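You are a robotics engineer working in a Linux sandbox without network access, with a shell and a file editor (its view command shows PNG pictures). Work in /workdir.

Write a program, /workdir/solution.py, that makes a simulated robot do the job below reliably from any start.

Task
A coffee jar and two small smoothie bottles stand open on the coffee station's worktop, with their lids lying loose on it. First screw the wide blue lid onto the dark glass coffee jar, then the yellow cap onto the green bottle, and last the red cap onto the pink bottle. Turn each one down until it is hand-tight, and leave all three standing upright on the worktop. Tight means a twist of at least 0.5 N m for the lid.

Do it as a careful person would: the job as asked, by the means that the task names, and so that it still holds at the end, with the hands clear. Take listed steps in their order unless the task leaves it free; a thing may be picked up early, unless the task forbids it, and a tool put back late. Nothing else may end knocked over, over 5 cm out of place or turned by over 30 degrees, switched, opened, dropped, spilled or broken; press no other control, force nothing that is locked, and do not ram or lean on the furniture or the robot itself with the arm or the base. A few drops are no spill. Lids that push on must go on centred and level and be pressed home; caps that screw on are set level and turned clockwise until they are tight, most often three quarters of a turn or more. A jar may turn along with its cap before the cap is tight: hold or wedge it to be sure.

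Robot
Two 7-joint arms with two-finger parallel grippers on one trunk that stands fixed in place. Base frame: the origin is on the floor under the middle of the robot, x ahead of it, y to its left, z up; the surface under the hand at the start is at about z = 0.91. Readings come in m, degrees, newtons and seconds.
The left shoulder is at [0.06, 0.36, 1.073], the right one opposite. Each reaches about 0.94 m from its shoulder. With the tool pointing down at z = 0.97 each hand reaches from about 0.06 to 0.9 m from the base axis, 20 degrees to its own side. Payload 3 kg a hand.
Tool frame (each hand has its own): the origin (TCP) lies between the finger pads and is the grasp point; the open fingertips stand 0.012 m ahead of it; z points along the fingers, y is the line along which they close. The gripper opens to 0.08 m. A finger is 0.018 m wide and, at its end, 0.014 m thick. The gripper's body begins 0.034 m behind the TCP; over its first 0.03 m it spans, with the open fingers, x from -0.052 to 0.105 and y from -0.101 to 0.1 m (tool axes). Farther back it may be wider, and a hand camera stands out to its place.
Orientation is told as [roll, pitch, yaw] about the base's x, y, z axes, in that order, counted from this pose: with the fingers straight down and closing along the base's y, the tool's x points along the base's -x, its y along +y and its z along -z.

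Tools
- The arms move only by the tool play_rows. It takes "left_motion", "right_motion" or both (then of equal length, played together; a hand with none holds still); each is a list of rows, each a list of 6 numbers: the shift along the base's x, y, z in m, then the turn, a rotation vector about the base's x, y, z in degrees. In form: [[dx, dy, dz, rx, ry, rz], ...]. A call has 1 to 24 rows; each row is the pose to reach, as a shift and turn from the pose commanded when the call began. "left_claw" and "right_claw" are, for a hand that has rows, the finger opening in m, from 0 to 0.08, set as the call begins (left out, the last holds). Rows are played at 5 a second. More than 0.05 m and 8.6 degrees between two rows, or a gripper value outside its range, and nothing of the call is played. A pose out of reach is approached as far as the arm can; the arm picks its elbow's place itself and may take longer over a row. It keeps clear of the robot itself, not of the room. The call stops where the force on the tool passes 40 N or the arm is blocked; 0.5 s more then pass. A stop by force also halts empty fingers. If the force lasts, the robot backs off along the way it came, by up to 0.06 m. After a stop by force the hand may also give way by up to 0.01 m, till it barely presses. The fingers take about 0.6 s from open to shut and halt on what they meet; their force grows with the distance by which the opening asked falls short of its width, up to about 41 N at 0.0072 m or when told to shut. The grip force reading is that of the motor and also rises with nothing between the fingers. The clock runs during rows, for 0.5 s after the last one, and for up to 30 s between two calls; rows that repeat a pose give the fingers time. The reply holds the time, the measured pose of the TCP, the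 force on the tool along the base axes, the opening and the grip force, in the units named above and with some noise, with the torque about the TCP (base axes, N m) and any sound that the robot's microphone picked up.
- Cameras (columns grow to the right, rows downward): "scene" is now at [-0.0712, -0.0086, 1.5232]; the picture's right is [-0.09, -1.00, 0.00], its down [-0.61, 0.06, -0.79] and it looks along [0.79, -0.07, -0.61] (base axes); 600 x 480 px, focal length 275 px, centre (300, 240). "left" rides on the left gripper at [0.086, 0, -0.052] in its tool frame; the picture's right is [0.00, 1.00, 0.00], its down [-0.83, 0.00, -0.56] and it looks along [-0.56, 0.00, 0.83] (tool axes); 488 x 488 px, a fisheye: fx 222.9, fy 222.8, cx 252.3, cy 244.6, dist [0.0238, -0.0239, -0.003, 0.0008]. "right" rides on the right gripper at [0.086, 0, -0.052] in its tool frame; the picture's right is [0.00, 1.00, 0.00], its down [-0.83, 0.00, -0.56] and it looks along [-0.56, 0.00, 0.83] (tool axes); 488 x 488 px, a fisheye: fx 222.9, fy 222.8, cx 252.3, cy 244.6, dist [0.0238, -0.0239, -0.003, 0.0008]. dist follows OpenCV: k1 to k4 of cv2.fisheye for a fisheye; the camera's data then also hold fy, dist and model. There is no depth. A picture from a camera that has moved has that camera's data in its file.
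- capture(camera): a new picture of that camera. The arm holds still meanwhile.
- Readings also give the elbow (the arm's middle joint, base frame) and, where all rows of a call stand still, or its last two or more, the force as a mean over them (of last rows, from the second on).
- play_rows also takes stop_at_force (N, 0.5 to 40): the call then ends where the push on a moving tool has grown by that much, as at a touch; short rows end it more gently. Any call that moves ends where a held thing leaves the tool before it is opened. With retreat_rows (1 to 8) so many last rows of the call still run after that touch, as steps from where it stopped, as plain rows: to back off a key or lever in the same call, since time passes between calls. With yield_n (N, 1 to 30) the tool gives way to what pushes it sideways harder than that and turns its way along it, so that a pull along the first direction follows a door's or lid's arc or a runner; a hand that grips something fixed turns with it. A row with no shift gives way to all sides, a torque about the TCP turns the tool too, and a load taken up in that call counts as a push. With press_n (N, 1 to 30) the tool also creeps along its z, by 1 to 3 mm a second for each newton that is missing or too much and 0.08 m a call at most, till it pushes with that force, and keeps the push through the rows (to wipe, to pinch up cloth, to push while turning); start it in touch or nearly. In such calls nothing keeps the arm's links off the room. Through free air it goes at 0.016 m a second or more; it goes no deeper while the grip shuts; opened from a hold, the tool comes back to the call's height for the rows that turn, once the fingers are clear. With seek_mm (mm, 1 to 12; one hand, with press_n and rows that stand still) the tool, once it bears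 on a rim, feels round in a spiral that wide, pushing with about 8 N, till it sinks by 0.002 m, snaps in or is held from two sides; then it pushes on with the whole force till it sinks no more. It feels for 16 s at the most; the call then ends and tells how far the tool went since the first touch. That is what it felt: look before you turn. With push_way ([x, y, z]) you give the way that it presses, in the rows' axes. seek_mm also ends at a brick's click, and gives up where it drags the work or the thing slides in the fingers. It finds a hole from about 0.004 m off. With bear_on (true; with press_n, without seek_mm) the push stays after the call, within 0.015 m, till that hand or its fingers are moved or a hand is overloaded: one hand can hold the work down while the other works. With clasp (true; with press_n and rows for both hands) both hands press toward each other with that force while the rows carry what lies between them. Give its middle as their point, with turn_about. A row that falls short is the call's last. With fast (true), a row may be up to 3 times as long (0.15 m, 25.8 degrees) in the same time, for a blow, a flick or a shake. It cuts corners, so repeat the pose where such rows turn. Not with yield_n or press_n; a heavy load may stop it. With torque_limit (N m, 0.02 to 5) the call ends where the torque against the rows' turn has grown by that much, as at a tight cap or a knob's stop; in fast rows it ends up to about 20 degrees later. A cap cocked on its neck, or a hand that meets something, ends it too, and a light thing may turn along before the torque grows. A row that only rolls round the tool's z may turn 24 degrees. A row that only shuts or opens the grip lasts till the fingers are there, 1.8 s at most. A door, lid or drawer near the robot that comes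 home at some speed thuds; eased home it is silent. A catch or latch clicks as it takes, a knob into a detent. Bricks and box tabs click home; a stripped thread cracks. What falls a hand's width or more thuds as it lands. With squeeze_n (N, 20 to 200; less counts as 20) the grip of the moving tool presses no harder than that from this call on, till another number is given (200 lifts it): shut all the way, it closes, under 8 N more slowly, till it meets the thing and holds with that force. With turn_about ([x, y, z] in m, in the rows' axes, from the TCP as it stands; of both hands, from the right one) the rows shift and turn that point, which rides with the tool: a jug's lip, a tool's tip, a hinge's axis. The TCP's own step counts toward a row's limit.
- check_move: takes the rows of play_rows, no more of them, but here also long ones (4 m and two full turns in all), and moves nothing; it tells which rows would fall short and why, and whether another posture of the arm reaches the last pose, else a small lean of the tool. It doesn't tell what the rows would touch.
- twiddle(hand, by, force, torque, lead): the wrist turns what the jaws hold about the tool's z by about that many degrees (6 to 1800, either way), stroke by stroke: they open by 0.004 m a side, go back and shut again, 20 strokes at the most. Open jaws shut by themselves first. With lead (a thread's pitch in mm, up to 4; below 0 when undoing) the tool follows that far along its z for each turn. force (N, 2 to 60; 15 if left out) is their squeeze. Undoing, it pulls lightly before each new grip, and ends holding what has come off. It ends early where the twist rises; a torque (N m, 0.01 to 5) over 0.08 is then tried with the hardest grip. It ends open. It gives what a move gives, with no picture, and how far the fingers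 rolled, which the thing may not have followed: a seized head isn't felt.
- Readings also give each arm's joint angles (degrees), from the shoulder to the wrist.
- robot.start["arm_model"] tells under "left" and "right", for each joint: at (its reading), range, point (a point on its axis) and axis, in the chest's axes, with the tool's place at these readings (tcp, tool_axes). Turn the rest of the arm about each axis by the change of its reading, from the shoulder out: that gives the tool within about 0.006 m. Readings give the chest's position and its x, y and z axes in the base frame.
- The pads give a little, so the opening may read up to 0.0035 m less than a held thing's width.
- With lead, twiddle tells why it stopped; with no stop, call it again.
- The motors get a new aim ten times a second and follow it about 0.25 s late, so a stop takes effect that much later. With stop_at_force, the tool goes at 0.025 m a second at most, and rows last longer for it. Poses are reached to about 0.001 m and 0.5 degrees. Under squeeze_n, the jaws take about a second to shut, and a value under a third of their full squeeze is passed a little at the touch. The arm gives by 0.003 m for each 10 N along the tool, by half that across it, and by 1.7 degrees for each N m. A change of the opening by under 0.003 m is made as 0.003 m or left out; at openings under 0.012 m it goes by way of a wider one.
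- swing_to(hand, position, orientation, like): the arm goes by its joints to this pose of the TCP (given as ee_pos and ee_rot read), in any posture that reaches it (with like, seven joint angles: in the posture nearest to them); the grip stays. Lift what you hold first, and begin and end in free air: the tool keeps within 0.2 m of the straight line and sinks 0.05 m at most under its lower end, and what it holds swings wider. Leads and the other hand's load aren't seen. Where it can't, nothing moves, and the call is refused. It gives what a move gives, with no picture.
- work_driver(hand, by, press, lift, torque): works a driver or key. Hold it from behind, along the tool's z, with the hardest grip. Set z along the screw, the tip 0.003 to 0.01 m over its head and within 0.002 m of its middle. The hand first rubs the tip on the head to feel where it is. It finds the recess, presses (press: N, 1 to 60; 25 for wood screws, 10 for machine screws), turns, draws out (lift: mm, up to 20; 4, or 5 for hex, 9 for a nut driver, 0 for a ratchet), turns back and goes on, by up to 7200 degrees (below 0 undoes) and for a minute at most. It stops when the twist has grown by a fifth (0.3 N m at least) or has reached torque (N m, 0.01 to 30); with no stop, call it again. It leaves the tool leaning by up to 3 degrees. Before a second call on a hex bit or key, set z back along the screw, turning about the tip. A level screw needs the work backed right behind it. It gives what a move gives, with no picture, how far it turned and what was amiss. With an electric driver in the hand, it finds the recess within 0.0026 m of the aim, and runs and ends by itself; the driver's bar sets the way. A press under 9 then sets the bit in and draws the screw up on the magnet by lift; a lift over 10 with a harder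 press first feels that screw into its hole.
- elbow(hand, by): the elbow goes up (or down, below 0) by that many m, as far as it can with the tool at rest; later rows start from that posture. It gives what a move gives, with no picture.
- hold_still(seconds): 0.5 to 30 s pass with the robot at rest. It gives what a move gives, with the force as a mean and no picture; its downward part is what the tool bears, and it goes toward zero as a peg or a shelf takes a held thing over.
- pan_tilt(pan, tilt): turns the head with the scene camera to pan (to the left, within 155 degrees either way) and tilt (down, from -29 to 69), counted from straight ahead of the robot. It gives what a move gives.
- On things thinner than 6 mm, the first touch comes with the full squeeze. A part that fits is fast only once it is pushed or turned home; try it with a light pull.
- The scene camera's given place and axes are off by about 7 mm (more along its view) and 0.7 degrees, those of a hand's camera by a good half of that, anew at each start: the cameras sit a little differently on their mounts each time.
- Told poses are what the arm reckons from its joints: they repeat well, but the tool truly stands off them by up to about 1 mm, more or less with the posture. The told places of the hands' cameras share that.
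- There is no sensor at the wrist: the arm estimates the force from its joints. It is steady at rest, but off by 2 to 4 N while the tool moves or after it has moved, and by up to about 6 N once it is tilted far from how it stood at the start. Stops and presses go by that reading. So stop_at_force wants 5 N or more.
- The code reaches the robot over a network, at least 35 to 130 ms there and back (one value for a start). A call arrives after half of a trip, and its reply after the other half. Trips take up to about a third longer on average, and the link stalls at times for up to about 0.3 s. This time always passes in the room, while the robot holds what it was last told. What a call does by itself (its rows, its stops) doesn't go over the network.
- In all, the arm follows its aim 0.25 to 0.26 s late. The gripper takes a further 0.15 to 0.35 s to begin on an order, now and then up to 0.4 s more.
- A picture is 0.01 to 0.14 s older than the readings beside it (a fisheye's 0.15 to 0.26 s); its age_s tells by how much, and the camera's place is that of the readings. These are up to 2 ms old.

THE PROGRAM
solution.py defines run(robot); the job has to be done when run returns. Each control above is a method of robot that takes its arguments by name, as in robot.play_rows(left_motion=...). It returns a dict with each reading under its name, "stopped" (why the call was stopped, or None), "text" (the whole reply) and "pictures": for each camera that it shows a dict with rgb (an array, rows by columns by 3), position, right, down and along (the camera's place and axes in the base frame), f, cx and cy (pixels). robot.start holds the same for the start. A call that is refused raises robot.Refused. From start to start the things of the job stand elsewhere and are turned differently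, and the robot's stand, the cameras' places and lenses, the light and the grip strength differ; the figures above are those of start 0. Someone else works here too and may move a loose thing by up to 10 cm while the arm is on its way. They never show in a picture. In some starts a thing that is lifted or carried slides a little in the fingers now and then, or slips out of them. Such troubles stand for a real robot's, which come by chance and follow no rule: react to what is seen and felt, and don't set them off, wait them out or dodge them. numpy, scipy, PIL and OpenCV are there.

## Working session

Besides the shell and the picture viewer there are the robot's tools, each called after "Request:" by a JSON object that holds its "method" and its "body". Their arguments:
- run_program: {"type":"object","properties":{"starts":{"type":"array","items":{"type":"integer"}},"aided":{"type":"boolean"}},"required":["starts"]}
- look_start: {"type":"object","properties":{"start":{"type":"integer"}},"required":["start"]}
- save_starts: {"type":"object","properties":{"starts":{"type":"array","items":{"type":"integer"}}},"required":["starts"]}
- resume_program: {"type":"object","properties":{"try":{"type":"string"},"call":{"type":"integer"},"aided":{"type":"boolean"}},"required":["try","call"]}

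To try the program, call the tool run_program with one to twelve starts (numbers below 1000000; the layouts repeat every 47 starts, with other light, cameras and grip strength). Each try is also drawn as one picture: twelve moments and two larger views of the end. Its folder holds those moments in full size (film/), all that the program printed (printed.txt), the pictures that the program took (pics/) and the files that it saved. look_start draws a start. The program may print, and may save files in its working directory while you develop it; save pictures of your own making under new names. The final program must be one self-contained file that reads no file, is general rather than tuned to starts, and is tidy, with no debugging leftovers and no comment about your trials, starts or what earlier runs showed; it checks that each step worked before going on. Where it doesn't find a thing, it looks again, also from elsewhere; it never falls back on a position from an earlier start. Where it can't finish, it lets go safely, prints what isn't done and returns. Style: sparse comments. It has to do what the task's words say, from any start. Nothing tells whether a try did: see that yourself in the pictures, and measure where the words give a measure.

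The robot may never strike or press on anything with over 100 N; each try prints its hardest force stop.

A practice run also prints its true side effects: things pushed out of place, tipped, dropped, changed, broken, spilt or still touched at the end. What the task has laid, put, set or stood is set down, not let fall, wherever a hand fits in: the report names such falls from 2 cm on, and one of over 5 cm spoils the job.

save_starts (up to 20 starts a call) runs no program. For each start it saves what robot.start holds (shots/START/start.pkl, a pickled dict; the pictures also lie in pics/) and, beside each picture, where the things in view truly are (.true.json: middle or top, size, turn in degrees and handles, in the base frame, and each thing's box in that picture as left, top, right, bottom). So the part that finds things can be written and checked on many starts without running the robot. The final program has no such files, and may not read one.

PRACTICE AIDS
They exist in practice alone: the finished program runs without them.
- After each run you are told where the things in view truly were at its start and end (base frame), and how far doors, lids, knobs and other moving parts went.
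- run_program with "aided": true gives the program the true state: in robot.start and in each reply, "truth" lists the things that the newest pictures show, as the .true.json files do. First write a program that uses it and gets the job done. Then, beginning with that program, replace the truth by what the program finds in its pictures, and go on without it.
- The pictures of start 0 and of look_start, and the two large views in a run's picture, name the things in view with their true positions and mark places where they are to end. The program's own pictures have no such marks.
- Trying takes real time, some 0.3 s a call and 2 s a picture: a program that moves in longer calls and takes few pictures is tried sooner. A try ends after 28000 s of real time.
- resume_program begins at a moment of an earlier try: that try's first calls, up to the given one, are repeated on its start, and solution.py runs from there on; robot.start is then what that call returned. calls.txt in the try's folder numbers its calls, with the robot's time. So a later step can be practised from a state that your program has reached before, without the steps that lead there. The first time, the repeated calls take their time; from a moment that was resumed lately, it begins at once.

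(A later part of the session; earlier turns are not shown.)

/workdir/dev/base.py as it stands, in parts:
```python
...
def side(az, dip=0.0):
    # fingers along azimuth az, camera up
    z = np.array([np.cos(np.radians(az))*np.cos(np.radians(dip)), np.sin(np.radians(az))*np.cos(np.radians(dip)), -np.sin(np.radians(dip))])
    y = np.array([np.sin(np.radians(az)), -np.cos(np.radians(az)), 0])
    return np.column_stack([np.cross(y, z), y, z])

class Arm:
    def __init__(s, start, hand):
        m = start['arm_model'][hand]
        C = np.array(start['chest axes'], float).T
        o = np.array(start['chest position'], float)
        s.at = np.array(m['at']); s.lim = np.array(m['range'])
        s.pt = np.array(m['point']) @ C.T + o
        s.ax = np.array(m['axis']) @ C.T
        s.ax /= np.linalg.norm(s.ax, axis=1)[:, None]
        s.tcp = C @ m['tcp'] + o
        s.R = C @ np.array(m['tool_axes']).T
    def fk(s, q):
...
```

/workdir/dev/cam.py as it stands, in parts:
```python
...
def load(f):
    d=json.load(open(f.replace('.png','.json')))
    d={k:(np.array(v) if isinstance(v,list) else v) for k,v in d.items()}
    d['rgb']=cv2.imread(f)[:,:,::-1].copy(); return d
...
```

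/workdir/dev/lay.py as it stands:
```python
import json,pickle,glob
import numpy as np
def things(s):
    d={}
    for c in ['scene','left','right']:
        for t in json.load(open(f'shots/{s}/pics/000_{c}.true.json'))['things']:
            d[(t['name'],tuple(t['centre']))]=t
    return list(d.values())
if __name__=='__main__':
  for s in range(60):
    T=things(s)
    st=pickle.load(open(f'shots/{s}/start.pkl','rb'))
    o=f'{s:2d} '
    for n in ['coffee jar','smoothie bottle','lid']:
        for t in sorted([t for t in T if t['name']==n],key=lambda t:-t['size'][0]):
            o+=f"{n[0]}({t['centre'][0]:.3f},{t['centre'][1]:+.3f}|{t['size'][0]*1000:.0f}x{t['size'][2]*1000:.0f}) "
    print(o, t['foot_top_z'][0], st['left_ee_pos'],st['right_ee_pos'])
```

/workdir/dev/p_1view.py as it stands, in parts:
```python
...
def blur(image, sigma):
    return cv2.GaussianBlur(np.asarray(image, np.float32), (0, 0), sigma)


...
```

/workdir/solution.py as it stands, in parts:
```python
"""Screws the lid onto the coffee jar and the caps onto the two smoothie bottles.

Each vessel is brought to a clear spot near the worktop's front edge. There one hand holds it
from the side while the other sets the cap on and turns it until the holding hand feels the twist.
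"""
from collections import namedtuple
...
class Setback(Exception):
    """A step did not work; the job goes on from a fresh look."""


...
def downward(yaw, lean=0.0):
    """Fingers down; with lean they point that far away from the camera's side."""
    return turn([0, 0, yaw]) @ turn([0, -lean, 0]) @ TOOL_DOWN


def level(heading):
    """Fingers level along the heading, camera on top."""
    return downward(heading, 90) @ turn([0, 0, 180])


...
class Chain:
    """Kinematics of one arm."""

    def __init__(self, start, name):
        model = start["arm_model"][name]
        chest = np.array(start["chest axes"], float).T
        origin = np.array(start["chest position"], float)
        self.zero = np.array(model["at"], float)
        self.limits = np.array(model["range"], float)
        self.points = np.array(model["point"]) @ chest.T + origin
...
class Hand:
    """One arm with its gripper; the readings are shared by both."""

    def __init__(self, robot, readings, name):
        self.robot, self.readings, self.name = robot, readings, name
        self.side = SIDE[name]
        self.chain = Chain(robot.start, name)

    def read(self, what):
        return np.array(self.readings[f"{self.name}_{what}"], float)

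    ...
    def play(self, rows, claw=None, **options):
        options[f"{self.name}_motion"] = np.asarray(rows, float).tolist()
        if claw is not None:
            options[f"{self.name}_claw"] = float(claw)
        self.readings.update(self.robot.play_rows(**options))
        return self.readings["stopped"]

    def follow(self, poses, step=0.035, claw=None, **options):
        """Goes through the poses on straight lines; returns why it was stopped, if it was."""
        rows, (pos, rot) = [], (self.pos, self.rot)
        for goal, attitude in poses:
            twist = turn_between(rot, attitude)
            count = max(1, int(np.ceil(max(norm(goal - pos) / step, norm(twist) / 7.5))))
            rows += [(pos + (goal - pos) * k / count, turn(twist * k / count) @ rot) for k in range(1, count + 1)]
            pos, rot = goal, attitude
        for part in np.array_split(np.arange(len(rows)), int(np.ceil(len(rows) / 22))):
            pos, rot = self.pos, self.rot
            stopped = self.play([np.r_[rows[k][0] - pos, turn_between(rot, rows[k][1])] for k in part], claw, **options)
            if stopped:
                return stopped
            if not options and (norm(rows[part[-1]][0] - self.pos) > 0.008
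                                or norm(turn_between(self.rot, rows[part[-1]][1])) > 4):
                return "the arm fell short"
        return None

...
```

View /workdir/dev/m.png

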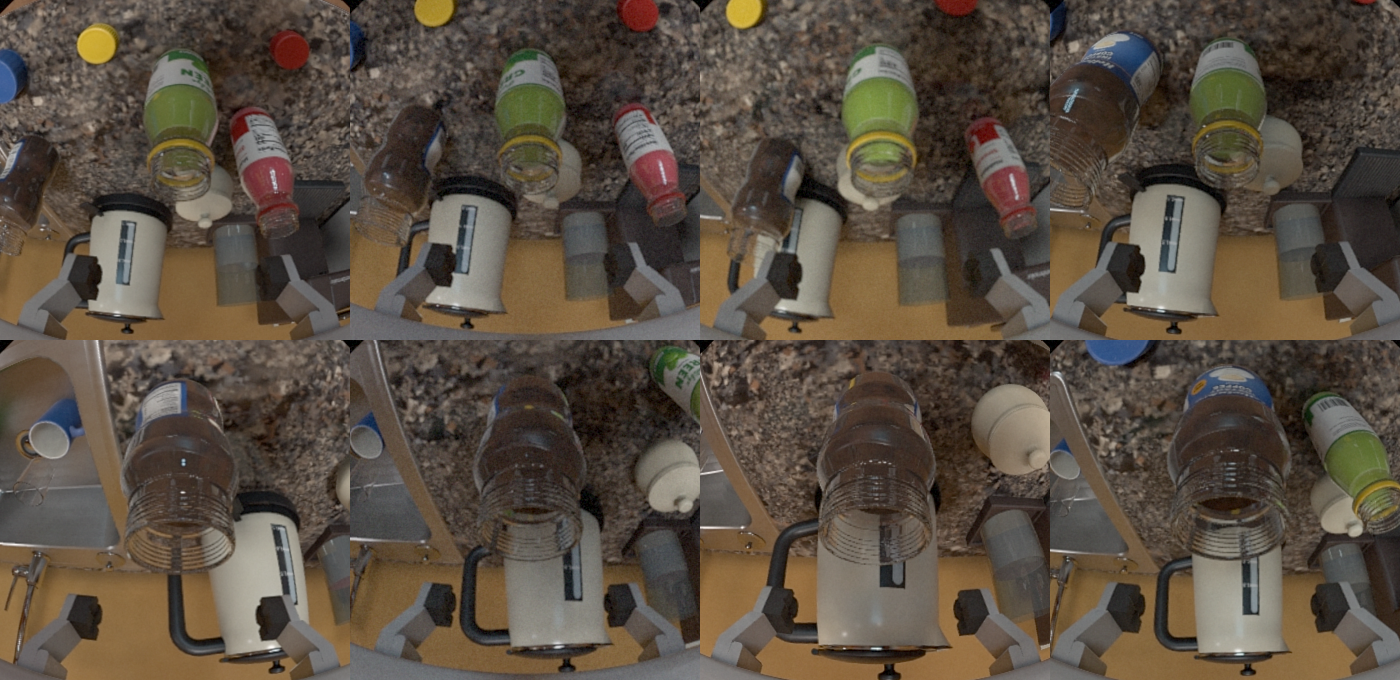

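```bash
cd /workdir/dev; cat base.py | sed -n 40,140p; cat e5.py; tail -30 ../runs/009_start25/printed.txt | cut -c1-250
```

```text
            e = np.r_[p - x, 0.3 * cv2.Rodrigues(R @ Rx.T)[0].ravel()]
            if np.linalg.norm(e) < 2e-4: return q
            J = np.vstack([np.cross(A, x - P).T, 0.3 * A.T])
            dq = np.degrees(J.T @ np.linalg.solve(J @ J.T + 4e-4 * np.eye(6), e))
            q = np.clip(q + dq * min(1, 15 / np.abs(dq).max()), s.lim[:, 0] + margin, s.lim[:, 1] - margin)
        return None

class Bot:
    def __init__(s, robot):
        s.r = robot; s.last = robot.start
        s.cmd = {h: s.pose(h) for h in ('left', 'right')}
    def pose(s, h): return np.array(s.last[h + '_ee_pos']), rot_from_rpy(s.last[h + '_ee_rot'])
    def q(s, h): return np.array(s.last[h + '_joint angles'])
    def do(s, name, show=False, **k):
        s.last = getattr(s.r, name)(**k)
        if show: print(name, {a: b for a, b in k.items() if 'motion' not in a}, '\n', s.last['text'])
        elif s.last.get('stopped'): print('STOP', name, s.last['stopped'])
        return s.last
    def move(s, h, p=None, R=None, step=0.03, ang=8.0, claw=None, pad=0, **k):
        p0, Ra = s.cmd[h]
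        p = p0 if p is None else np.array(p, float); R = Ra if R is None else R
        d = p - p0; w = np.degrees(Rot.from_matrix(R @ Ra.T).as_rotvec())
        n = max(1, int(np.ceil(max(np.linalg.norm(d) / step, np.linalg.norm(w) / ang))))
        done = 0
        while done < n:
            m = min(24 - pad, n - done)
            rows = [[*(d * i / n), *(w * i / n)] for i in range(1, m + 1)]
            if done + m == n: rows += [rows[-1]] * pad
            kw = {h + '_motion': [[float(v) for v in r] for r in rows]}
            if claw is not None: kw[h + '_claw'] = claw
            r = s.do('play_rows', **kw, **k)
            done += m
            if r['stopped']:
                s.cmd[h] = s.pose(h); return r
        s.cmd[h] = (p, R)
        if k.get('press_n') or k.get('yield_n'): s.cmd[h] = s.pose(h)
        return r
    def swing(s, h, p, R, like=None, **k):
        if like is not None: k['like'] = [float(v) for v in like]
        r = s.do('swing_to', hand=h, position=[float(v) for v in p], orientation=[float(v) for v in rpy_from_rot(R)], **k)
        s.cmd[h] = (np.array(p, float), R) if not r['stopped'] else s.pose(h)
        return r
    def pic(s, cam):
        return s.do('capture', camera=cam)['pictures'][cam]
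    def st(s, h, tag=''):
        L = s.last
        print(tag, h, 't', L['t'], 'p', L[h+'_ee_pos'], 'rot', L[h+'_ee_rot'], 'F', L[h+'_force'], 'T', L[h+'_ft_torque'], 'w', L[h+'_gripper_width'], L[h+'_grasp_force'], 'q', L[h+'_joint angles'], 'el', L[h+'_elbow'], L['stopped'])

def tr(b, cam='scene', tag='', near=None):
    r = b.r.capture(camera=cam)
    print('  TRUTH', tag, [(t['name'][:3], t['centre'], t['yaw'], t['tilt']) for t in r['truth'] if t['name'] in ('lid', 'coffee jar', 'smoothie bottle') and (near is None or np.hypot(*(np.array(t['centre'][:2]) - near)) < 0.05)])
def _st(s, h, tag=''):
    L = s.last
    print(tag, h[0], 't', L['t'], 'p', L[h+'_ee_pos'], 'rot', L[h+'_ee_rot'], 'F', L[h+'_force'], 'T', L[h+'_ft_torque'], 'w', L[h+'_gripper_width'], L[h+'_grasp_force'], 'STOP' if L['stopped'] else '', [l for l in L['text'].split('\n') if 'sound' in l or 'hear' in l or 'micro' in l])
Bot.st = _st
import warnings; warnings.simplefilter('ignore')

def extra(b):
    known = ('t:', 'left_', 'right_', 'chest', 'head pan', 'right joints', 'left joints')
    return [l for l in b.last['text'].split('\n') if not l.startswith(known)]
def run(robot):
    b = Bot(robot); Z = 0.91
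    jar = abs([t for t in robot.start['truth'] if t['name'] == 'coffee jar'][0]['centre'][0] - 0.681) < 0.002
    if jar: J = np.array([0.681, -0.106]); L = np.array([0.59, -0.17]); yaw = 35; gz = 0.018; top = 0.163; back = 0.007
    else: J = np.array([0.62, 0.05]); L = np.array([0.63, -0.04]); yaw = 90; gz = 0.0135; top = 0.148; back = 0.002
    A = Arm(robot.start, 'left')
    az = 0; u = np.array([1.0, 0])
    b.move('right', np.r_[L, 1.15], down(yaw))
    b.move('right', np.r_[L, Z + 0.03], step=0.015)
    b.move('right', np.r_[L, Z + gz], step=0.005, pad=2)
    b.move('right', claw=0.0, pad=3); b.st('right', 'grip')
    b.move('right', np.r_[L, 1.15])
    b.move('right', np.r_[L + [0.0, -0.15], 1.2], down(0))
    p = np.r_[0.45, J[1], 1.02]
    q = A.ik(p, side(az), [20, 20, 20, 120, -130, 60, 0])
    r = b.swing('left', p, side(az), like=q)
    b.move('left', np.r_[J - 0.06*u, Z + 0.062])
    b.move('left', np.r_[J - back*u, Z + 0.062], step=0.01, stop_at_force=8)
    b.move('left', claw=0.0, pad=3); b.st('left', 'grip')
    b.move('right', np.r_[J, 1.15], down(0))
    for off in [(0.003, 0), (-0.004, 0), (0, 0.004), (0.003, -0.004), (0, 0)]:
        b.cmd['right'] = b.pose('right')
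        b.move('right', np.r_[J + off, Z + top + gz + 0.006], pad=2)
        b.move('right', np.r_[J + off, Z + top - 0.01], step=0.003, stop_at_force=6); b.st('right', 'touch %s' % (off,))
        tr(b, 'left', near=J)
        b.do('play_rows', right_motion=[[0]*6]*4, press_n=8, seek_mm=6); b.st('right', 'seek'); print('     ', extra(b))
        tr(b, 'left', near=J)
        b.cmd['right'] = b.pose('right')
        if off != (0, 0): b.move('right', b.pose('right')[0] + [0, 0, 0.028], step=0.01)
    for k in range(2):
        z = b.pose('right')[0]
        b.move('right', claw=0.08, pad=3); b.st('right', 'open')
        b.cmd['right'] = b.pose('right')
        b.move('right', z, down(45), ang=20); b.st('right', 'back')
        b.move('right', claw=0.0, pad=3); b.st('right', 'regrip')
        b.move('right', None, down(-45), ang=8, press_n=4, torque_limit=0.6); b.st('right', 'turn'); print('     ', extra(b))
    b.move('right', claw=0.08, pad=3)
    b.move('right', None, down(0), ang=20)
    b.do('twiddle', hand='right', by=360, force=30, torque=0.7, lead=4); b.st('right', 'twiddle'); print('     ', extra(b))
    tr(b, 'left', near=J)
seek r t 63.7 p [0.6177, 0.0524, 1.0682] rot [-0.4, 0.2, 0.1] F [0.0, -1.9, 1.6] T [0.23, -0.14, 0.03] w 0.0394 32.2 STOP []
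      ['the right tool went since the first touch: [-0.0018, -0.0022, -0.0085]', 'stopped in row 4 (right hand): it sank and bears again, or is held from two sides; the commanded pose is now the measured one']
  TRUTH  [('smo', [0.62, 0.051, 0.984], 27.0, 1), ('lid', [0.62, 0.051, 1.057], 0.0, 1)]
STOP play_rows stopped in row 3 (right hand): the force on the tool changed by as much as was asked; the commanded pose now lies on the row's line, as far along as the tool got
touch (0.003, -0.004) r t 67.4 p [0.6228, 0.0456, 1.0769] rot [-0.4, 0.2, 0.1] F [0.1, -2.5, 0.7] T [0.34, -0.08, 0.07] w 0.0394 32.2 STOP []
  TRUTH  [('smo', [0.62, 0.051, 0.984], 27.0, 0), ('lid', [0.624, 0.045, 1.066], 0.0, 0)]
seek r t 84.8 p [0.6176, 0.0446, 1.0768] rot [-0.2, -0.5, -0.2] F [3.4, -4.8, 7.8] T [0.23, -0.24, -0.08] w 0.039 32.0  []
      ['the right tool went since the first touch: [-0.0053, -0.0014, 0.0001]']
  TRUTH  [('smo', [0.619, 0.051, 0.984], 27.0, 1), ('lid', [0.619, 0.044, 1.066], 0.0, 0)]
STOP play_rows stopped in row 3 (right hand): the force on the tool changed by as much as was asked; the commanded pose now lies on the row's line, as far along as the tool got
touch (0, 0) r t 88.5 p [0.6193, 0.0501, 1.0767] rot [-0.4, 0.3, 0.1] F [1.8, -1.9, -0.1] T [0.29, 0.08, 0.12] w 0.039 32.2 STOP []
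  TRUTH  [('smo', [0.62, 0.051, 0.984], 27.0, 0), ('lid', [0.621, 0.049, 1.066], 0.0, 0)]
STOP play_rows stopped in row 4 (right hand): it sank and bears again, or is held from two sides; the commanded pose is now the measured one
seek r t 94.0 p [0.6182, 0.053, 1.0681] rot [-0.6, 0.2, 0.1] F [0.7, -0.3, 0.2] T [0.24, 0.01, 0.1] w 0.0394 32.6 STOP []
      ['the right tool went since the first touch: [-0.001, 0.0027, -0.0083]', 'stopped in row 4 (right hand): it sank and bears again, or is held from two sides; the commanded pose is now the measured one']
  TRUTH  [('smo', [0.62, 0.051, 0.984], 27.0, 1), ('lid', [0.62, 0.052, 1.057], 0.0, 1)]
open r t 96.0 p [0.6187, 0.0525, 1.0679] rot [-0.6, 0.2, 0.2] F [0.2, -1.4, 0.1] T [0.26, 0.19, -0.01] w 0.08 0.1  []
back r t 97.2 p [0.6183, 0.053, 1.0684] rot [-0.3, 0.0, 45.2] F [-0.9, -1.3, -1.9] T [0.25, -0.03, 0.05] w 0.08 0.1  []
regrip r t 99.4 p [0.6184, 0.0529, 1.0689] rot [-0.2, 0.4, 45.0] F [2.2, -2.0, -0.1] T [-0.07, 0.2, 0.07] w 0.0394 37.1  []
turn r t 102.4 p [0.6186, 0.0532, 1.0679] rot [0.3, -0.2, -45.0] F [2.5, -3.8, 3.2] T [0.05, 0.21, 0.13] w 0.0394 36.9  []
      []
open r t 105.0 p [0.6191, 0.0529, 1.0676] rot [0.2, 0.0, -45.1] F [0.1, -0.4, -1.4] T [0.04, -0.05, 0.05] w 0.0796 0.1  []
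back r t 106.8 p [0.6178, 0.0539, 1.0659] rot [-0.1, 0.1, 45.2] F [1.2, -2.3, -0.6] T [0.33, 0.15, 0.0] w 0.0796 0.1  []
regrip r t 109.1 p [0.6182, 0.0534, 1.0663] rot [-0.3, 0.0, 44.9] F [3.0, -4.2, -1.1] T [0.38, 0.12, -0.08] w 0.0394 36.9  []
turn r t 112.6 p [0.6184, 0.0531, 1.0652] rot [0.3, 0.1, -45.0] F [3.4, -1.8, 4.9] T [0.07, -0.2, 0.1] w 0.0394 36.8  []
      []
STOP twiddle the twist at the wrist rose to the torque asked for
twiddle r t 143.3 p [0.6189, 0.0545, 1.0625] rot [-0.4, 0.2, 128.3] F [1.4, -0.1, -0.9] T [0.1, 0.18, 0.01] w 0.0605 0.0 STOP []
      ['fingers rolled: 94.0', 'strokes: 3', 'stopped: the twist at the wrist rose to the torque asked for']
  TRUTH  [('smo', [0.625, 0.051, 0.985], 15.0, 2), ('lid', [0.622, 0.051, 1.055], 78.0, 2)]
```

```bash
cd /workdir
cd dev; cat > p_0head.py <<'E'
"""Screws the lid onto the coffee jar and the caps onto the two smoothie bottles.

Each vessel is brought to a clear spot near the worktop's front edge. There one hand sets the cap
on and turns it, while the other holds the vessel from the side and feels the twist.
"""
import itertools
import warnings
from collections import namedtuple

import cv2
import numpy as np
from scipy import sparse
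from scipy.optimize import least_squares
from scipy.sparse.csgraph import dijkstra
from scipy.spatial.transform import Rotation

TOP = 0.91
OPEN = 0.08
SIDE = {"left": 1, "right": -1}
TOOL_DOWN = np.diag([-1.0, 1.0, -1.0])
UP = np.array([0.0, 0.0, 1.0])

# tiers: stacked cylinders (radius, top); grip: height of a grip from above; width: the opening there
Shape = namedtuple("Shape", "tiers grip width")
JAR = Shape(((0.040, 0.125), (0.031, 0.163)), 0.152, 0.060)
BOTTLE = Shape(((0.028, 0.11), (0.021, 0.148)), 0.146, 0.034)
LID = Shape(((0.033, 0.026),), 0.018, 0.0652)
CAP = Shape(((0.0205, 0.015),), 0.0138, 0.0394)
SHUT_JAR = Shape(((0.040, 0.125), (0.033, 0.167)), 0.159, 0.0652)
SHUT_BOTTLE = Shape(((0.028, 0.11), (0.021, 0.152)), 0.148, 0.0394)

# waist: the opening in the side grip; back: how far before the axis that grip is; sink: from rim to thread
Fit = namedtuple("Fit", "shut waist back sink")
FITS = {JAR: Fit(SHUT_JAR, 0.0734, 0.008, 0.0193), BOTTLE: Fit(SHUT_BOTTLE, 0.0526, 0.002, 0.0083)}
HOLD_HEIGHT = 0.062


class Setback(Exception):
    """A step did not work; the job goes on from a fresh look."""


class Thing:
    def __init__(self, name, shape):
        self.name, self.shape, self.xy = name, shape, None

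    @property
    def radius(self):
        return self.shape.tiers[0][0]

    @property
    def height(self):
        return self.shape.tiers[-1][1]


def turn(vector):
    return cv2.Rodrigues(np.radians(np.asarray(vector, float)))[0]


def turn_between(start, end):
    return np.degrees(Rotation.from_matrix(end @ start.T).as_rotvec())


def downward(yaw, lean=0.0):
    """Fingers down; with lean they point that far away from the camera's side."""
    return turn([0, 0, yaw]) @ turn([0, -lean, 0]) @ TOOL_DOWN


def level(heading):
    """Fingers level along the heading, camera on top."""
    return downward(heading, 90) @ turn([0, 0, 180])


def unit(degrees):
    return np.stack([np.cos(np.radians(degrees)), np.sin(np.radians(degrees))], axis=-1)


def norm(vectors):
    return np.linalg.norm(vectors, axis=-1)


def above(xy, height):
    """Points at that height over the worktop."""
    xy = np.asarray(xy, float)
    return np.concatenate([xy, np.broadcast_to(TOP + height, xy.shape[:-1])[..., None]], axis=-1)


def spanned(*ends):
    """Points on the edges of a convex body with rectangular ends (x from, x to, y from, y to, z)."""
    corners = np.array([(x, y, end[4]) for end in ends for x in end[:2] for y in end[2:4]])
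    a, b = np.triu_indices(len(corners), 1)
    return np.linspace(corners[a], corners[b], 24).reshape(-1, 3)


def gripper(opening):
    """The gripper as convex parts in the tool frame."""
    inner = opening / 2
    finger = spanned((-0.009, 0.009, inner, inner + 0.014, 0.012), (-0.012, 0.012, inner, inner + 0.045, -0.034))
    body = spanned((-0.052, 0.105, -0.101, 0.101, -0.034), (-0.052, 0.105, -0.101, 0.101, -0.13))
    return [body, finger, finger * [1, -1, 1]]


class Chain:
    """Kinematics of one arm."""

    def __init__(self, start, name):
        model = start["arm_model"][name]
        chest = np.array(start["chest axes"], float).T
        origin = np.array(start["chest position"], float)
        self.zero = np.array(model["at"], float)
        self.limits = np.array(model["range"], float)
        self.points = np.array(model["point"]) @ chest.T + origin
        self.axes = np.array(model["axis"]) @ chest.T
        self.axes /= norm(self.axes)[:, None]
        self.tcp = chest @ model["tcp"] + origin
        self.tool = chest @ np.array(model["tool_axes"]).T
        self.shoulder = self.points[0]

    def forward(self, joints):
        rot, shift, points, axes = np.eye(3), np.zeros(3), [], []
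        for point, axis, angle in zip(self.points, self.axes, joints - self.zero):
            point, axis = rot @ point + shift, rot @ axis
            step = turn(axis * angle)
            rot, shift = step @ rot, step @ (shift - point) + point
            points.append(point)
            axes.append(axis)
        return rot @ self.tcp + shift, rot @ self.tool, np.array(points), np.array(axes)

    def inverse(self, pos, rot, seed, margin=8):
        joints = np.array(seed, float)
        for _ in range(80):
            tcp, tool, points, axes = self.forward(joints)
            error = np.r_[pos - tcp, 0.3 * cv2.Rodrigues(rot @ tool.T)[0].ravel()]
            if norm(error) < 5e-4:
                return joints
            jac = np.vstack([np.cross(axes, tcp - points).T, 0.3 * axes.T])
            step = np.degrees(jac.T @ np.linalg.solve(jac @ jac.T + 4e-4 * np.eye(6), error))
            joints = np.clip(joints + step * min(1, 15 / np.abs(step).max()),
                             self.limits[:, 0] + margin, self.limits[:, 1] - margin)
        return None

    def slack(self, pos, rot):
        """How much farther the arm could stretch with the tool at these places."""
        to_flange = pos - 0.207 * rot[:, 2] - self.shoulder
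        along = to_flange @ rot[:, 2]
        across = np.sqrt(np.maximum(norm(to_flange) ** 2 - along ** 2, 0))
        return 0.718 - np.hypot(along, across - 0.088)


class Hand:
    """One arm with its gripper; the readings are shared by both."""

    def __init__(self, robot, readings, name):
        self.robot, self.readings, self.name = robot, readings, name
        self.side = SIDE[name]
        self.chain = Chain(robot.start, name)

    def read(self, what):
        return np.array(self.readings[f"{self.name}_{what}"], float)

    @property
    def pos(self):
        return self.read("ee_pos")

    @property
    def rot(self):
        return Rotation.from_euler("xyz", self.read("ee_rot"), degrees=True).as_matrix() @ TOOL_DOWN

    @property
    def width(self):
        return float(self.read("gripper_width"))

    def play(self, rows, claw=None, **options):
        options[f"{self.name}_motion"] = np.asarray(rows, float).tolist()
        if claw is not None:
            options[f"{self.name}_claw"] = float(claw)
        self.readings.update(self.robot.play_rows(**options))
        return self.readings["stopped"]

    def follow(self, poses, step=0.035, claw=None, **options):
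        """Goes through the poses on straight lines; returns why it was stopped, if it was."""
        rows, (pos, rot) = [], (self.pos, self.rot)
        for goal, attitude in poses:
            twist = turn_between(rot, attitude)
            count = max(1, int(np.ceil(max(norm(goal - pos) / step, norm(twist) / 7.5))))
            rows += [(pos + (goal - pos) * k / count, turn(twist * k / count) @ rot) for k in range(1, count + 1)]
            pos, rot = goal, attitude
        for part in np.array_split(np.arange(len(rows)), int(np.ceil(len(rows) / 22))):
            pos, rot, (goal, attitude) = self.pos, self.rot, rows[part[-1]]
            stopped = self.play([np.r_[rows[k][0] - pos, turn_between(rot, rows[k][1])] for k in part], claw, **options)
            if stopped:
                return stopped
            if norm(goal - self.pos) > 0.008 or norm(turn_between(self.rot, attitude)) > 4:
                return "the arm fell short"
        return None

    def go(self, pos, rot=None, **options):
        return self.follow([(np.asarray(pos, float), self.rot if rot is None else rot)], **options)

    def feel(self, pos, rot=None, step=0.005, force=7):
        """A slow move that ends at a touch."""
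        return self.go(pos, rot, step=step, stop_at_force=force)

    def settle(self, pos, rot):
        for _ in range(4):
            if norm(pos - self.pos) < 0.0004 and norm(turn_between(self.rot, rot)) < 0.3:
                break
            self.go(pos, rot)

    def grip(self, opening):
        self.play(np.zeros((4, 6)), opening)
        return self.width

    def swing(self, pos, rot, seed):
        joints = self.chain.inverse(pos, rot, seed)
        if joints is None:
            raise Setback(f"the {self.name} arm has no posture for its next pose")
        with warnings.catch_warnings():
            warnings.simplefilter("ignore")
            angles = Rotation.from_matrix(rot @ TOOL_DOWN).as_euler("xyz", degrees=True)
        self.readings.update(self.robot.swing_to(hand=self.name, position=pos.tolist(), orientation=angles.tolist(),
                                                 like=joints.tolist()))
        return self.readings["stopped"]
E
python - <<'E'
exec(open('/workdir/dev/p_0head.py').read())
exec(open('/workdir/dev/base.py').read().split('class Arm')[0])
print(np.round(level(0),2)); print(np.round(side(0),2)); print(np.abs(level(20)-side(20)).max())
import pickle
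st=pickle.load(open('/workdir/shots/0/start.pkl','rb'))
np.set_printoptions(precision=0,suppress=True,linewidth=200)
for n in SIDE:
    c=Chain(st,n); s=SIDE[n]
    print(n,c.limits.T)
    for x in (0.575,0.675):
      for y in (-0.25,-0.2,-0.1,0,0.05,0.1,0.15,0.2):
        o=[]
        for p in ([x,s*y,0.972],[x-0.12,s*y,0.972],[x-0.12,s*y,1.25]):
            q=c.inverse(np.array(p),level(0),[20,20,20,120,-130,60,0]); o.append(q)
        if n=='left': print(x,y,'%.3f'%c.slack(np.array([x,s*y,0.972]),level(0)),*o)
    for p in ([.58,0,1.06],[.68,-.2*s,1.06],[.68,.27*s,.93],[.58,-.15*s,.93]):
        print(p,[None if (q:=c.inverse(np.array(p),downward(a),c.zero)) is None else int(q[6]) for a in (-135,-90,-45,0,45,90,135)])
E
```

```text
[[ 0.  0.  1.]
 [ 0. -1.  0.]
 [ 1.  0. -0.]]
[[ 0.  0.  1.]
 [ 0. -1.  0.]
 [ 1.  0. -0.]]
1.3602184971117e-16
left [[-164.  -99. -164.    6. -164.  -33. -209.]
 [ 164.   99.  164.  174.  164.  179.  119.]]
0.575 -0.25 0.105 [  43.   49.   23.   86. -123.   79.  -49.] [  48.   43.   28.  100. -117.   90.  -45.] [  43.   20.   34.   94. -106.   80.  -68.]
0.575 -0.2 0.147 [  40.   42.   23.   97. -124.   78.  -43.] [  45.   36.   28.  110. -117.   89.  -40.] [  38.   11.   33.  105. -103.   75.  -65.]
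0.575 -0.1 0.226 [  34.   30.   22.  116. -127.   77.  -34.] [  39.   24.   28.  129. -117.   86.  -32.] [  32.   -7.   31.  123. -100.   64.  -60.]
0.575 0 0.298 [  28.   20.   19.  131. -132.   74.  -26.] [  34.   12.   26.  145. -120.   82.  -24.] [  27.  -24.   25.  138. -102.   51.  -56.]
0.575 0.05 0.329 [  25.   16.   17.  137. -136.   73.  -22.] [  31.    7.   25.  152. -123.   80.  -20.] [  24.  -31.   22.  144. -105.   44.  -54.]
0.575 0.1 0.356 [  22.   12.   15.  143. -141.   72.  -18.] [  28.    1.   24.  158. -127.   78.  -17.] [  21.  -38.   18.  149. -109.   37.  -52.]
0.575 0.15 0.377 [  18.    9.   13.  147. -147.   70.  -15.] [  24.   -4.   21.  164. -133.   76.  -13.] [  17.  -44.   14.  153. -116.   30.  -49.]
0.575 0.2 0.394 [  15.    6.   10.  151. -153.   70.  -11.] None [  12.  -49.   10.  155. -125.   23.  -44.]
0.675 -0.25 0.049 [  41.   60.   21.   66. -126.   68.  -54.] [  44.   48.   24.   89. -122.   80.  -48.] [  40.   28.   29.   83. -110.   71.  -71.]
0.675 -0.2 0.087 [  37.   51.   20.   80. -128.   68.  -48.] [  41.   41.   24.  100. -123.   80.  -43.] [  35.   19.   29.   95. -109.   68.  -67.]
0.675 -0.1 0.158 [  31.   39.   17.  101. -132.   68.  -38.] [  35.   29.   22.  119. -125.   78.  -34.] [  28.    3.   26.  113. -109.   58.  -60.]
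0.675 0 0.220 [  25.   30.   15.  115. -139.   66.  -29.] [  29.   19.   20.  134. -130.   76.  -26.] [  22.  -11.   21.  126. -112.   47.  -53.]
0.675 0.05 0.246 [  22.   26.   13.  121. -143.   65.  -25.] [  26.   14.   18.  140. -134.   74.  -22.] [  19.  -16.   19.  131. -116.   42.  -50.]
0.675 0.1 0.267 [  19.   22.   11.  126. -147.   64.  -20.] [  23.   10.   16.  146. -139.   73.  -18.] [  16.  -22.   16.  135. -122.   36.  -46.]
0.675 0.15 0.285 [  16.   19.    9.  130. -153.   64.  -16.] [  19.    7.   14.  150. -145.   72.  -14.] [  13.  -26.   13.  139. -129.   31.  -41.]
0.675 0.2 0.298 None [  15.    3.   11.  155. -152.   71.  -11.] [  10.  -29.    9.  141. -138.   27.  -34.]
[0.58, 0, 1.06] [-97, -52, -7, 37, 82, None, None]
[0.68, -0.2, 1.06] [None, None, None, None, None, None, None]
[0.68, 0.27, 0.93] [-125, -80, -36, 8, 53, 97, None]
[0.58, -0.15, 0.93] [-82, -38, 5, 50, 94, None, None]
right [[-164.  -99. -164.    6. -164.  -33. -209.]
 [ 164.   99.  164.  174.  164.  179.  119.]]
[0.58, 0, 1.06] [None, None, 82, 37, -7, -51, -96]
[0.68, 0.2, 1.06] [None, None, None, None, None, None, None]
[0.68, -0.27, 0.93] [None, 97, 53, 9, -35, -79, -123]
[0.58, 0.15, 0.93] [None, None, 94, 50, 6, -37, -81]
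```

```bash
cd /workdir/dev; cat > p_2plan.py <<'E'


STEP = 2 * CELL
PLAN = GRID[::2, ::2]
LEVELS = np.array([0.002, 0.015, 0.026, 0.07, 0.11, 0.125, 0.152, 0.167, 0.2, 0.24])
SPAN = 52
LIFT = 0.006
Route = namedtuple("Route", "hand rot outline costs before")
Carry = namedtuple("Carry", "thing hand rot path")
Plan = namedtuple("Plan", "cost carry turner holder yaw sweeps")


def cell(xy):
    return tuple(np.clip(np.round((xy - CORNER) / STEP).astype(int), 0, np.array(PLAN.shape[:2]) - 1))


def halo(gap):
    """The price of coming that near to a thing."""
    return np.where(gap < 0.002, 30, 3 * np.clip(1 - (gap - 0.002) / 0.018, 0, 1) ** 2).astype(np.float32)


def spread(layer, kernel):
    return np.maximum(cv2.filter2D(layer, -1, kernel, borderType=cv2.BORDER_REPLICATE), 0)


def outline(parts):
    """For each level, the ground covered by what reaches down to it; the TCP is over the middle."""
    kernels = np.zeros((len(LEVELS), 2 * SPAN + 1, 2 * SPAN + 1), np.float32)
    for kernel, height in zip(kernels, LEVELS):
        for points in parts:
            low = points[points[:, 2] < height + 0.005]
            if len(low):
                cv2.fillConvexPoly(kernel, cv2.convexHull(np.round(low[:, 1::-1] / STEP).astype(np.int32) + SPAN), 1.0)
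    return kernels


def posed(rot, height, opening):
    return [points @ rot.T + UP * height for points in gripper(opening)]


def wide(shape):
    """The opening with which the fingers come down round a thing."""
    return min(OPEN, shape.width + 0.028)


def grip_height(shape, rot):
    return max(shape.grip, 0.0138 + 0.009 * norm(rot[:2, 2]))


def travel_height(rot):
    return 0.197 - min(points[:, 2].min() for points in posed(rot, 0, OPEN))


class Planner:
    """Chooses grips, places and paths from the things' places and a map of how high the rest may be."""

    def __init__(self, hands, things, hull, edge):
        self.hands, self.things, self.edge = hands, things, edge
        self.rest = np.array([blur(hull[::2, ::2] > below, 1.0) for below in np.r_[0, LEVELS[:-1]]])
        self.near = {thing: self.around(thing) for thing in things}
        self.holding = outline([points - [back, 0, 0] for points in posed(level(0), HOLD_HEIGHT, OPEN)
                                for back in (0.002, 0.06, 0.12)])
        self.turning = outline([points for yaw in range(-90, 91, 15) for points in posed(downward(yaw), 0.146, OPEN)])

    @staticmethod
    def around(thing):
        distance = norm(PLAN - thing.xy)
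        radii = [next((radius for radius, top in thing.shape.tiers if top > below), -1) for below in np.r_[0, LEVELS[:-1]]]
        return np.array([halo(distance - radius) for radius in radii])

    def layers(self, absent):
        return self.rest + sum(self.near[thing] for thing in self.things if thing not in absent)

    @staticmethod
    def risk(layers, kernels):
        return np.max([spread(layer, kernel) for layer, kernel in zip(layers, kernels) if kernel.any()], axis=0)

    @staticmethod
    def window(layers, xy):
        i, j = cell(xy)
        return np.pad(layers, ((0, 0), (SPAN, SPAN), (SPAN, SPAN)), "edge")[:, i:i + 2 * SPAN + 1, j:j + 2 * SPAN + 1]

    @staticmethod
    def in_way(thing, kernels, path):
        """For each place of the thing, its risk to an outline that moves along the path."""
        marks = np.zeros(PLAN.shape[:2], np.float32)
        marks[tuple(np.transpose([cell(xy) for xy in path]))] = 1
        distance = STEP * np.hypot(*np.indices((33, 33)) - 16)
        swept = [spread(marks, kernels[np.searchsorted(LEVELS, top)][::-1, ::-1].copy()) > 0.5 for _, top in thing.shape.tiers]
        return np.max([spread(np.float32(ground), halo(distance - radius))
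                       for ground, (radius, _) in zip(swept, thing.shape.tiers)], axis=0)

    @staticmethod
    def reaches(hand, xy, rot, height):
        slack = [hand.chain.slack(above(xy, z), rot) for z in (height, travel_height(rot))]
        return np.minimum(*slack) > 0.008

    def grips(self, hand, thing, layers, leans):
        """Grips from above, as (cost, yaw, lean, outline), best first."""
        window, found = self.window(layers, thing.xy), []
        for yaw, lean in itertools.product(-hand.side * np.arange(-60, 121, 15), leans):
            rot = downward(yaw, lean)
            height = grip_height(thing.shape, rot)
            if self.reaches(hand, thing.xy, rot, height):
                kernels = outline(posed(rot, height, wide(thing.shape)))
                cost = 3 * (window * kernels).sum(axis=(1, 2)).max() + 0.2 * lean + 0.03 * abs(yaw)
                found.append((cost, yaw, lean, kernels))
        return sorted(found, key=lambda grip: grip[0])

    def routes(self, thing, absent):
        """The cost of carrying the thing to each place, for the best grips of both hands."""
        layers, found = self.layers([thing, *absent]), []
        disc = np.c_[thing.radius * unit(np.arange(0, 360, 10)), np.zeros(36)]
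        for hand in self.hands:
            grips = self.grips(hand, thing, layers, (0, 10, 20, 30, 40) if thing.height > 0.1 else (0, 10, 20))
            upright = [grip for grip in grips if grip[2] < grips[0][2] or abs(grip[1] - grips[0][1]) > 40]
            for cost, yaw, lean, _ in grips[:1] + upright[:1]:
                rot = downward(yaw, lean)
                height = grip_height(thing.shape, rot)
                kernels = outline(posed(rot, height, wide(thing.shape)) + [disc])
                risk = self.risk(layers, kernels) + 1e4 * ~self.reaches(hand, PLAN, rot, height)
                costs, before = cheapest(risk, cell(thing.xy))
                found.append(Route(hand, rot, kernels, cost + costs + 3 * risk, before))
        return found

    @staticmethod
    def carry(thing, route, goal):
        path = [np.ravel_multi_index(goal, PLAN.shape[:2])]
        while route.before[path[-1]] >= 0:
            path.append(route.before[path[-1]])
        return Carry(thing, route.hand, route.rot, PLAN.reshape(-1, 2)[path[::-1]])

    def work(self, vessel, cap, absent):
        """The best way to close the vessel if the absent things were not there."""
        layers, routes = self.layers([vessel, *absent]), self.routes(vessel, absent)
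        if not routes:
            return Plan(np.inf, *[None] * 5)
        depth = PLAN[..., 0] - self.edge
        room = (3 * self.risk(layers[1:], self.holding[1:]) + 3 * self.risk(layers, self.turning)
                + 2e3 * np.clip(0.062 - depth, 0, None) + 1e4 * ((depth < 0.05) | (depth > 0.13)))
        fetch = np.min([route.costs for route in routes], axis=0)
        fetch[cell(vessel.xy)] = -20
        best = Plan(np.inf, *[None] * 5)
        for turner, holder in itertools.permutations(self.hands):
            able = (self.reaches(turner, PLAN, TOOL_DOWN, 0.15) & (holder.side * PLAN[..., 1] < 0.12)
                    & (holder.chain.slack(above(PLAN, HOLD_HEIGHT), level(0)) > 0.04))
            picks = self.grips(turner, cap, self.layers([vessel, cap, *absent]), [0])
            for cost, yaw, _, kernels in [(0, 0, 0, 0 * self.turning)] if cap in absent else picks:
                total = fetch + room + 1e4 * ~able + cost + 3 * self.in_way(vessel, kernels, [cap.xy])
                spot = np.unravel_index(np.argmin(total), total.shape)
                if total[spot] < best.cost:
                    route = min(routes, key=lambda route: route.costs[spot])
                    carry = self.carry(vessel, route, spot)
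                    sweeps = [(route.outline, carry.path), (self.holding, carry.path[-1:]),
                              (self.turning, carry.path[-1:]), (kernels, [cap.xy])]
                    best = Plan(total[spot], carry, turner, holder, yaw, sweeps)
        return best

    def clear_away(self, thing, plan, cap):
        """The cost and the carry that take the thing out of the plan's way."""
        depth = PLAN[..., 0] - self.edge
        price = 3 * sum(self.in_way(thing, kernels, path) for kernels, path in plan.sweeps) + 1e4 * (depth < 0.055)
        price += 400 * np.clip(0.16 - depth if thing.height > 0.1 else depth - 0.08, 0, None)
        for other in self.things:
            if other is not thing:
                price += 600 * np.clip(0.12 - norm(PLAN - other.xy), 0, None)
        if thing is cap:
            vessel, layers, picks = plan.carry.thing, self.layers([plan.carry.thing, cap]), []
            moved = Thing(vessel.name, vessel.shape)
            moved.xy = plan.carry.path[-1]
            for yaw in -plan.turner.side * np.arange(-45, 121, 45):
                picks.append(self.risk(layers + self.around(moved), outline(posed(downward(yaw), cap.shape.grip, wide(cap.shape)))))
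            price += 3 * np.min(picks, axis=0) + 1e4 * ~self.reaches(plan.turner, PLAN, TOOL_DOWN, cap.shape.grip)
        options = [(np.inf, None)]
        for route in self.routes(thing, []):
            total = route.costs + price
            spot = np.unravel_index(np.argmin(total), total.shape)
            options.append((total[spot], self.carry(thing, route, spot)))
        return min(options, key=lambda option: option[0])

    def next_step(self, vessel, cap):
        """A plan for closing the vessel, and the carry that must first make room for it, if any."""
        plan = self.work(vessel, cap, [])
        best = (plan.cost, plan, None)
        others = [thing for thing in self.things if thing is not vessel]
        for count in (1, 2):
            for absent in itertools.combinations(others, count):
                if best[0] < 200 * count:
                    break
                plan = self.work(vessel, cap, absent)
                if plan.cost + 150 * count < best[0]:
                    cost, carry = min((self.clear_away(thing, plan, cap) for thing in absent), key=lambda option: option[0])
                    best = min(best, (plan.cost + (150 + cost) * count, plan, carry), key=lambda option: option[0])
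        print("   plan", vessel.name, round(best[0]), best[2] and (best[2].thing.name, best[2].path[-1].round(3))) #D
        if best[0] > 5000:
            raise Setback(f"no safe way to close the {vessel.name} was found")
        return best[1:]


def cheapest(risk, start):
    """Path costs from the start to every cell, and each cell's forerunner."""
    index = np.arange(risk.size).reshape(risk.shape)
    links = [(index[:-1], index[1:], 1), (index[:, :-1], index[:, 1:], 1),
             (index[:-1, :-1], index[1:, 1:], 1.414), (index[:-1, 1:], index[1:, :-1], 1.414)]
    a, b, length = (np.concatenate([np.broadcast_to(link[k], link[0].shape).ravel() for link in links]) for k in range(3))
    weights = length * (0.3 + 0.25 * (risk.ravel()[a] + risk.ravel()[b]))
    costs, before = dijkstra(sparse.csr_matrix((weights, (a, b)), (risk.size,) * 2), directed=False,
                             indices=index[start], return_predecessors=True)
    return costs.reshape(risk.shape), before
E
cat > truthmap.py <<'E'


def true_hull(edge, dy):
    """dev only: nominal obstacles"""
    X, Y = GRID[..., 0] - (edge - 0.515), GRID[..., 1] - dy
    h = np.zeros(X.shape, np.float32)
    h[X < 0.515] = 0.001
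    def put(m, z): h[m] = np.maximum(h[m], z)
    put((X > 0.6) & (Y < -0.305), 0.02)
    put(np.hypot(X - 0.625, Y - 0.31) < 0.083, 0.05)
    put(np.hypot(X - 0.785, Y - 0.025) < 0.048, 0.12)
    put(np.hypot(X - 0.936, Y + 0.112) < 0.09, 0.3)
    put((X > 0.80) & (Y > 0.17), 0.3)
    put(X > 0.93, 0.3)
    put(np.hypot(X - 0.64, Y - 0.43) < 0.025, 0.05)
    return h
E
cat > t3.py <<'E'
import sys,pickle,time,json
for f in ('p_0head','p_1view','p_2plan','truthmap'): exec(open(f'/workdir/dev/{f}.py').read())
sys.path.insert(0,'/workdir/dev'); import os; os.chdir('/workdir')
from lay import things as TT
_p=print
def print(*a): pass
class R: pass
def setup(s):
    T=TT(s); r=R(); r.start=pickle.load(open(f'shots/{s}/start.pkl','rb'))
    lid=[t for t in T if t['name']=='lid' and t['size'][0]>.05][0]['centre']
    edge=lid[0]-0.075; dy=lid[1]+0.22
    b=sorted([t['centre'] for t in T if t['name']=='smoothie bottle'],key=lambda c:c[1])
    th=[Thing(n,sh) for n,sh in (('jar',JAR),('lid',LID),('green',BOTTLE),('yellow',CAP),('pink',BOTTLE),('red',CAP))]
    for t,c in zip(th,([t for t in T if t['name']=='coffee jar'][0]['centre'],lid,b[0],(edge+.065,dy-.09),b[1],(edge+.065,dy+.1))): t.xy=np.array(c[:2])
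    return [Hand(r,r.start,n) for n in SIDE],th,edge,dy
if __name__=='__main__':
  for s in eval(sys.argv[1]):
    H,th,edge,dy=setup(s); hull=true_hull(edge,dy); t0=time.time(); o=''
    live=list(th)
    try:
      for v,c in zip(th[::2],th[1::2]):
        for k in range(6):
            P=Planner(H,live,hull,edge); plan,first=P.next_step(v,c)
            if first is None: break
            o+=f' mv {first.thing.name}({first.path[-1][0]-edge:.2f},{first.path[-1][1]-dy:.2f})'; first.thing.xy=first.path[-1]
        v.xy=plan.carry.path[-1]; v.shape=FITS[v.shape].shut; live.remove(c)
        o+=f' | {v.name}{plan.cost:.0f} {plan.carry.hand.name[0]}{np.degrees(np.arccos(-plan.carry.rot[2,2])):.0f}{plan.turner.name[0]}({v.xy[0]-edge:.3f},{v.xy[1]-dy:.2f})'
    except Setback as e: o+=' FAIL '+str(e)
    _p(s,o,'%.0fs'%(time.time()-t0),flush=True)
E
export OMP_NUM_THREADS=1; (python t3.py "range(0,47,4)" > o1.txt &  python t3.py "range(1,47,4)" > o2.txt; wait); cat o1.txt o2.txt
```

```text
0  mv green(0.26,-0.13) | jar25 r0r(0.061,-0.01) mv jar(0.18,-0.01) | green15 r0r(0.109,-0.24) | pink22 r10l(0.065,-0.08) 8s
4  mv green(0.21,0.24) | jar23 r0r(0.063,-0.01) mv jar(0.18,-0.01) | green14 l0r(0.063,0.17) mv green(0.22,0.27) | pink64 l30r(0.063,-0.07) 11s
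8  mv green(0.19,0.04) | jar21 r0r(0.061,-0.01) mv jar(0.23,-0.07) | green13 l0l(0.061,0.03) mv green(0.16,-0.17) | pink19 l0l(0.101,-0.05) 12s
12  mv green(0.19,0.03) | jar19 r0r(0.063,-0.01) mv jar(0.21,-0.17) | green12 l0l(0.063,0.03) mv green(0.15,-0.27) | pink16 l0l(0.127,-0.05) 12s
16  | jar83 r0r(0.055,-0.01) mv jar(0.23,-0.14) | green9 l0r(0.063,0.03) mv green(0.19,-0.03) | pink18 l0l(0.063,-0.00) 8s
20  mv green(0.15,0.09) | jar27 r20r(0.061,-0.01) mv jar(0.18,-0.21) | green12 l0r(0.061,0.03) mv green(0.16,-0.12) | pink26 l20l(0.073,-0.05) 12s
24  mv pink(0.20,0.09) | jar30 r0r(0.061,-0.00) mv jar(0.25,-0.10) | green10 r0r(0.109,-0.24) | pink12 l0l(0.129,-0.04) 10s
28  | jar20 r0r(0.061,-0.01) mv jar(0.18,-0.05) | green5 r0r(0.109,-0.26) | pink17 l0l(0.061,0.00) 5s
32  mv lid(0.06,-0.39) | jar12 r0r(0.111,-0.23) | green126 l0l(0.063,0.17) mv green(0.16,0.18) | pink10 l0l(0.127,-0.04) 12s
36  mv green(0.16,0.21) | jar27 r10r(0.061,-0.01) mv jar(0.15,0.05) | green12 l0l(0.065,0.17) mv jar(0.24,-0.07) mv green(0.19,0.23) | pink19 l10l(0.105,-0.05) 18s
40  mv green(0.24,-0.06) | jar19 r0r(0.061,-0.01) mv jar(0.27,-0.21) | green18 r0r(0.109,-0.24) | pink8 l0l(0.129,-0.04) 8s
44  mv green(0.18,0.04) | jar18 r0r(0.063,-0.01) mv jar(0.22,-0.16) | green11 l0l(0.063,0.03) mv green(0.16,-0.26) | pink19 l10l(0.127,-0.04) 10s
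1  mv lid(0.06,-0.37) | jar14 r10r(0.065,-0.21) mv jar(0.16,-0.25) | green8 r0r(0.061,0.03) mv green(0.17,-0.14) | pink16 l20r(0.129,-0.04) 12s
5  mv green(0.18,0.04) | jar19 r0r(0.061,-0.01) mv jar(0.23,-0.07) | green13 l0l(0.061,0.03) mv green(0.16,-0.17) | pink19 l0l(0.097,-0.05) 13s
9  | jar120 r10r(0.053,-0.01) mv jar(0.23,-0.06) | green11 l0l(0.061,0.03) mv green(0.16,-0.16) | pink25 l20l(0.097,-0.05) 13s
13  mv lid(0.07,-0.28) | jar19 r0r(0.063,-0.17) mv jar(0.16,-0.25) | green6 l0l(0.063,0.03) mv green(0.20,-0.12) | pink16 l0l(0.127,-0.04) 11s
17  mv lid(0.08,-0.27) | jar19 r0r(0.063,-0.17) mv jar(0.16,-0.25) | green12 r0r(0.063,0.03) mv green(0.21,-0.12) | pink39 l20r(0.127,-0.04) 11s
21  mv lid(0.06,-0.39) | jar9 r0r(0.111,-0.23) mv jar(0.18,-0.26) | green6 l0r(0.063,0.02) mv green(0.20,-0.12) | pink14 l0l(0.127,-0.04) 14s
25  mv green(0.18,0.03) | jar22 r10r(0.063,-0.01) mv jar(0.21,-0.17) | green12 l0l(0.063,0.03) mv green(0.15,-0.27) | pink16 l0l(0.127,-0.05) 11s
29  mv pink(0.21,0.20) | jar31 l0l(0.061,0.17) | green6 l0r(0.061,0.03) mv green(0.21,-0.12) mv jar(0.27,0.11) | pink21 l0l(0.129,-0.04) 19s
33  mv lid(0.06,-0.41) | jar18 r10r(0.111,-0.25) | green12 r0r(0.063,0.02) | pink130 l0l(0.063,-0.11) 7s
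37  mv green(0.17,0.05) | jar24 r10l(0.061,-0.01) mv jar(0.23,-0.12) | green13 l0l(0.061,0.03) mv green(0.16,-0.21) | pink18 l0l(0.121,-0.05) 12s
41  mv green(0.19,0.03) | jar22 r0r(0.061,-0.01) mv jar(0.23,-0.08) | green13 l0l(0.061,0.03) mv green(0.16,-0.17) | pink20 l0l(0.101,-0.05) 11s
45  mv green(0.22,0.25) | jar19 r0r(0.063,-0.01) mv jar(0.18,-0.01) | green16 l0r(0.063,0.17) mv green(0.22,0.28) | pink31 l40r(0.063,-0.07) 10s
```

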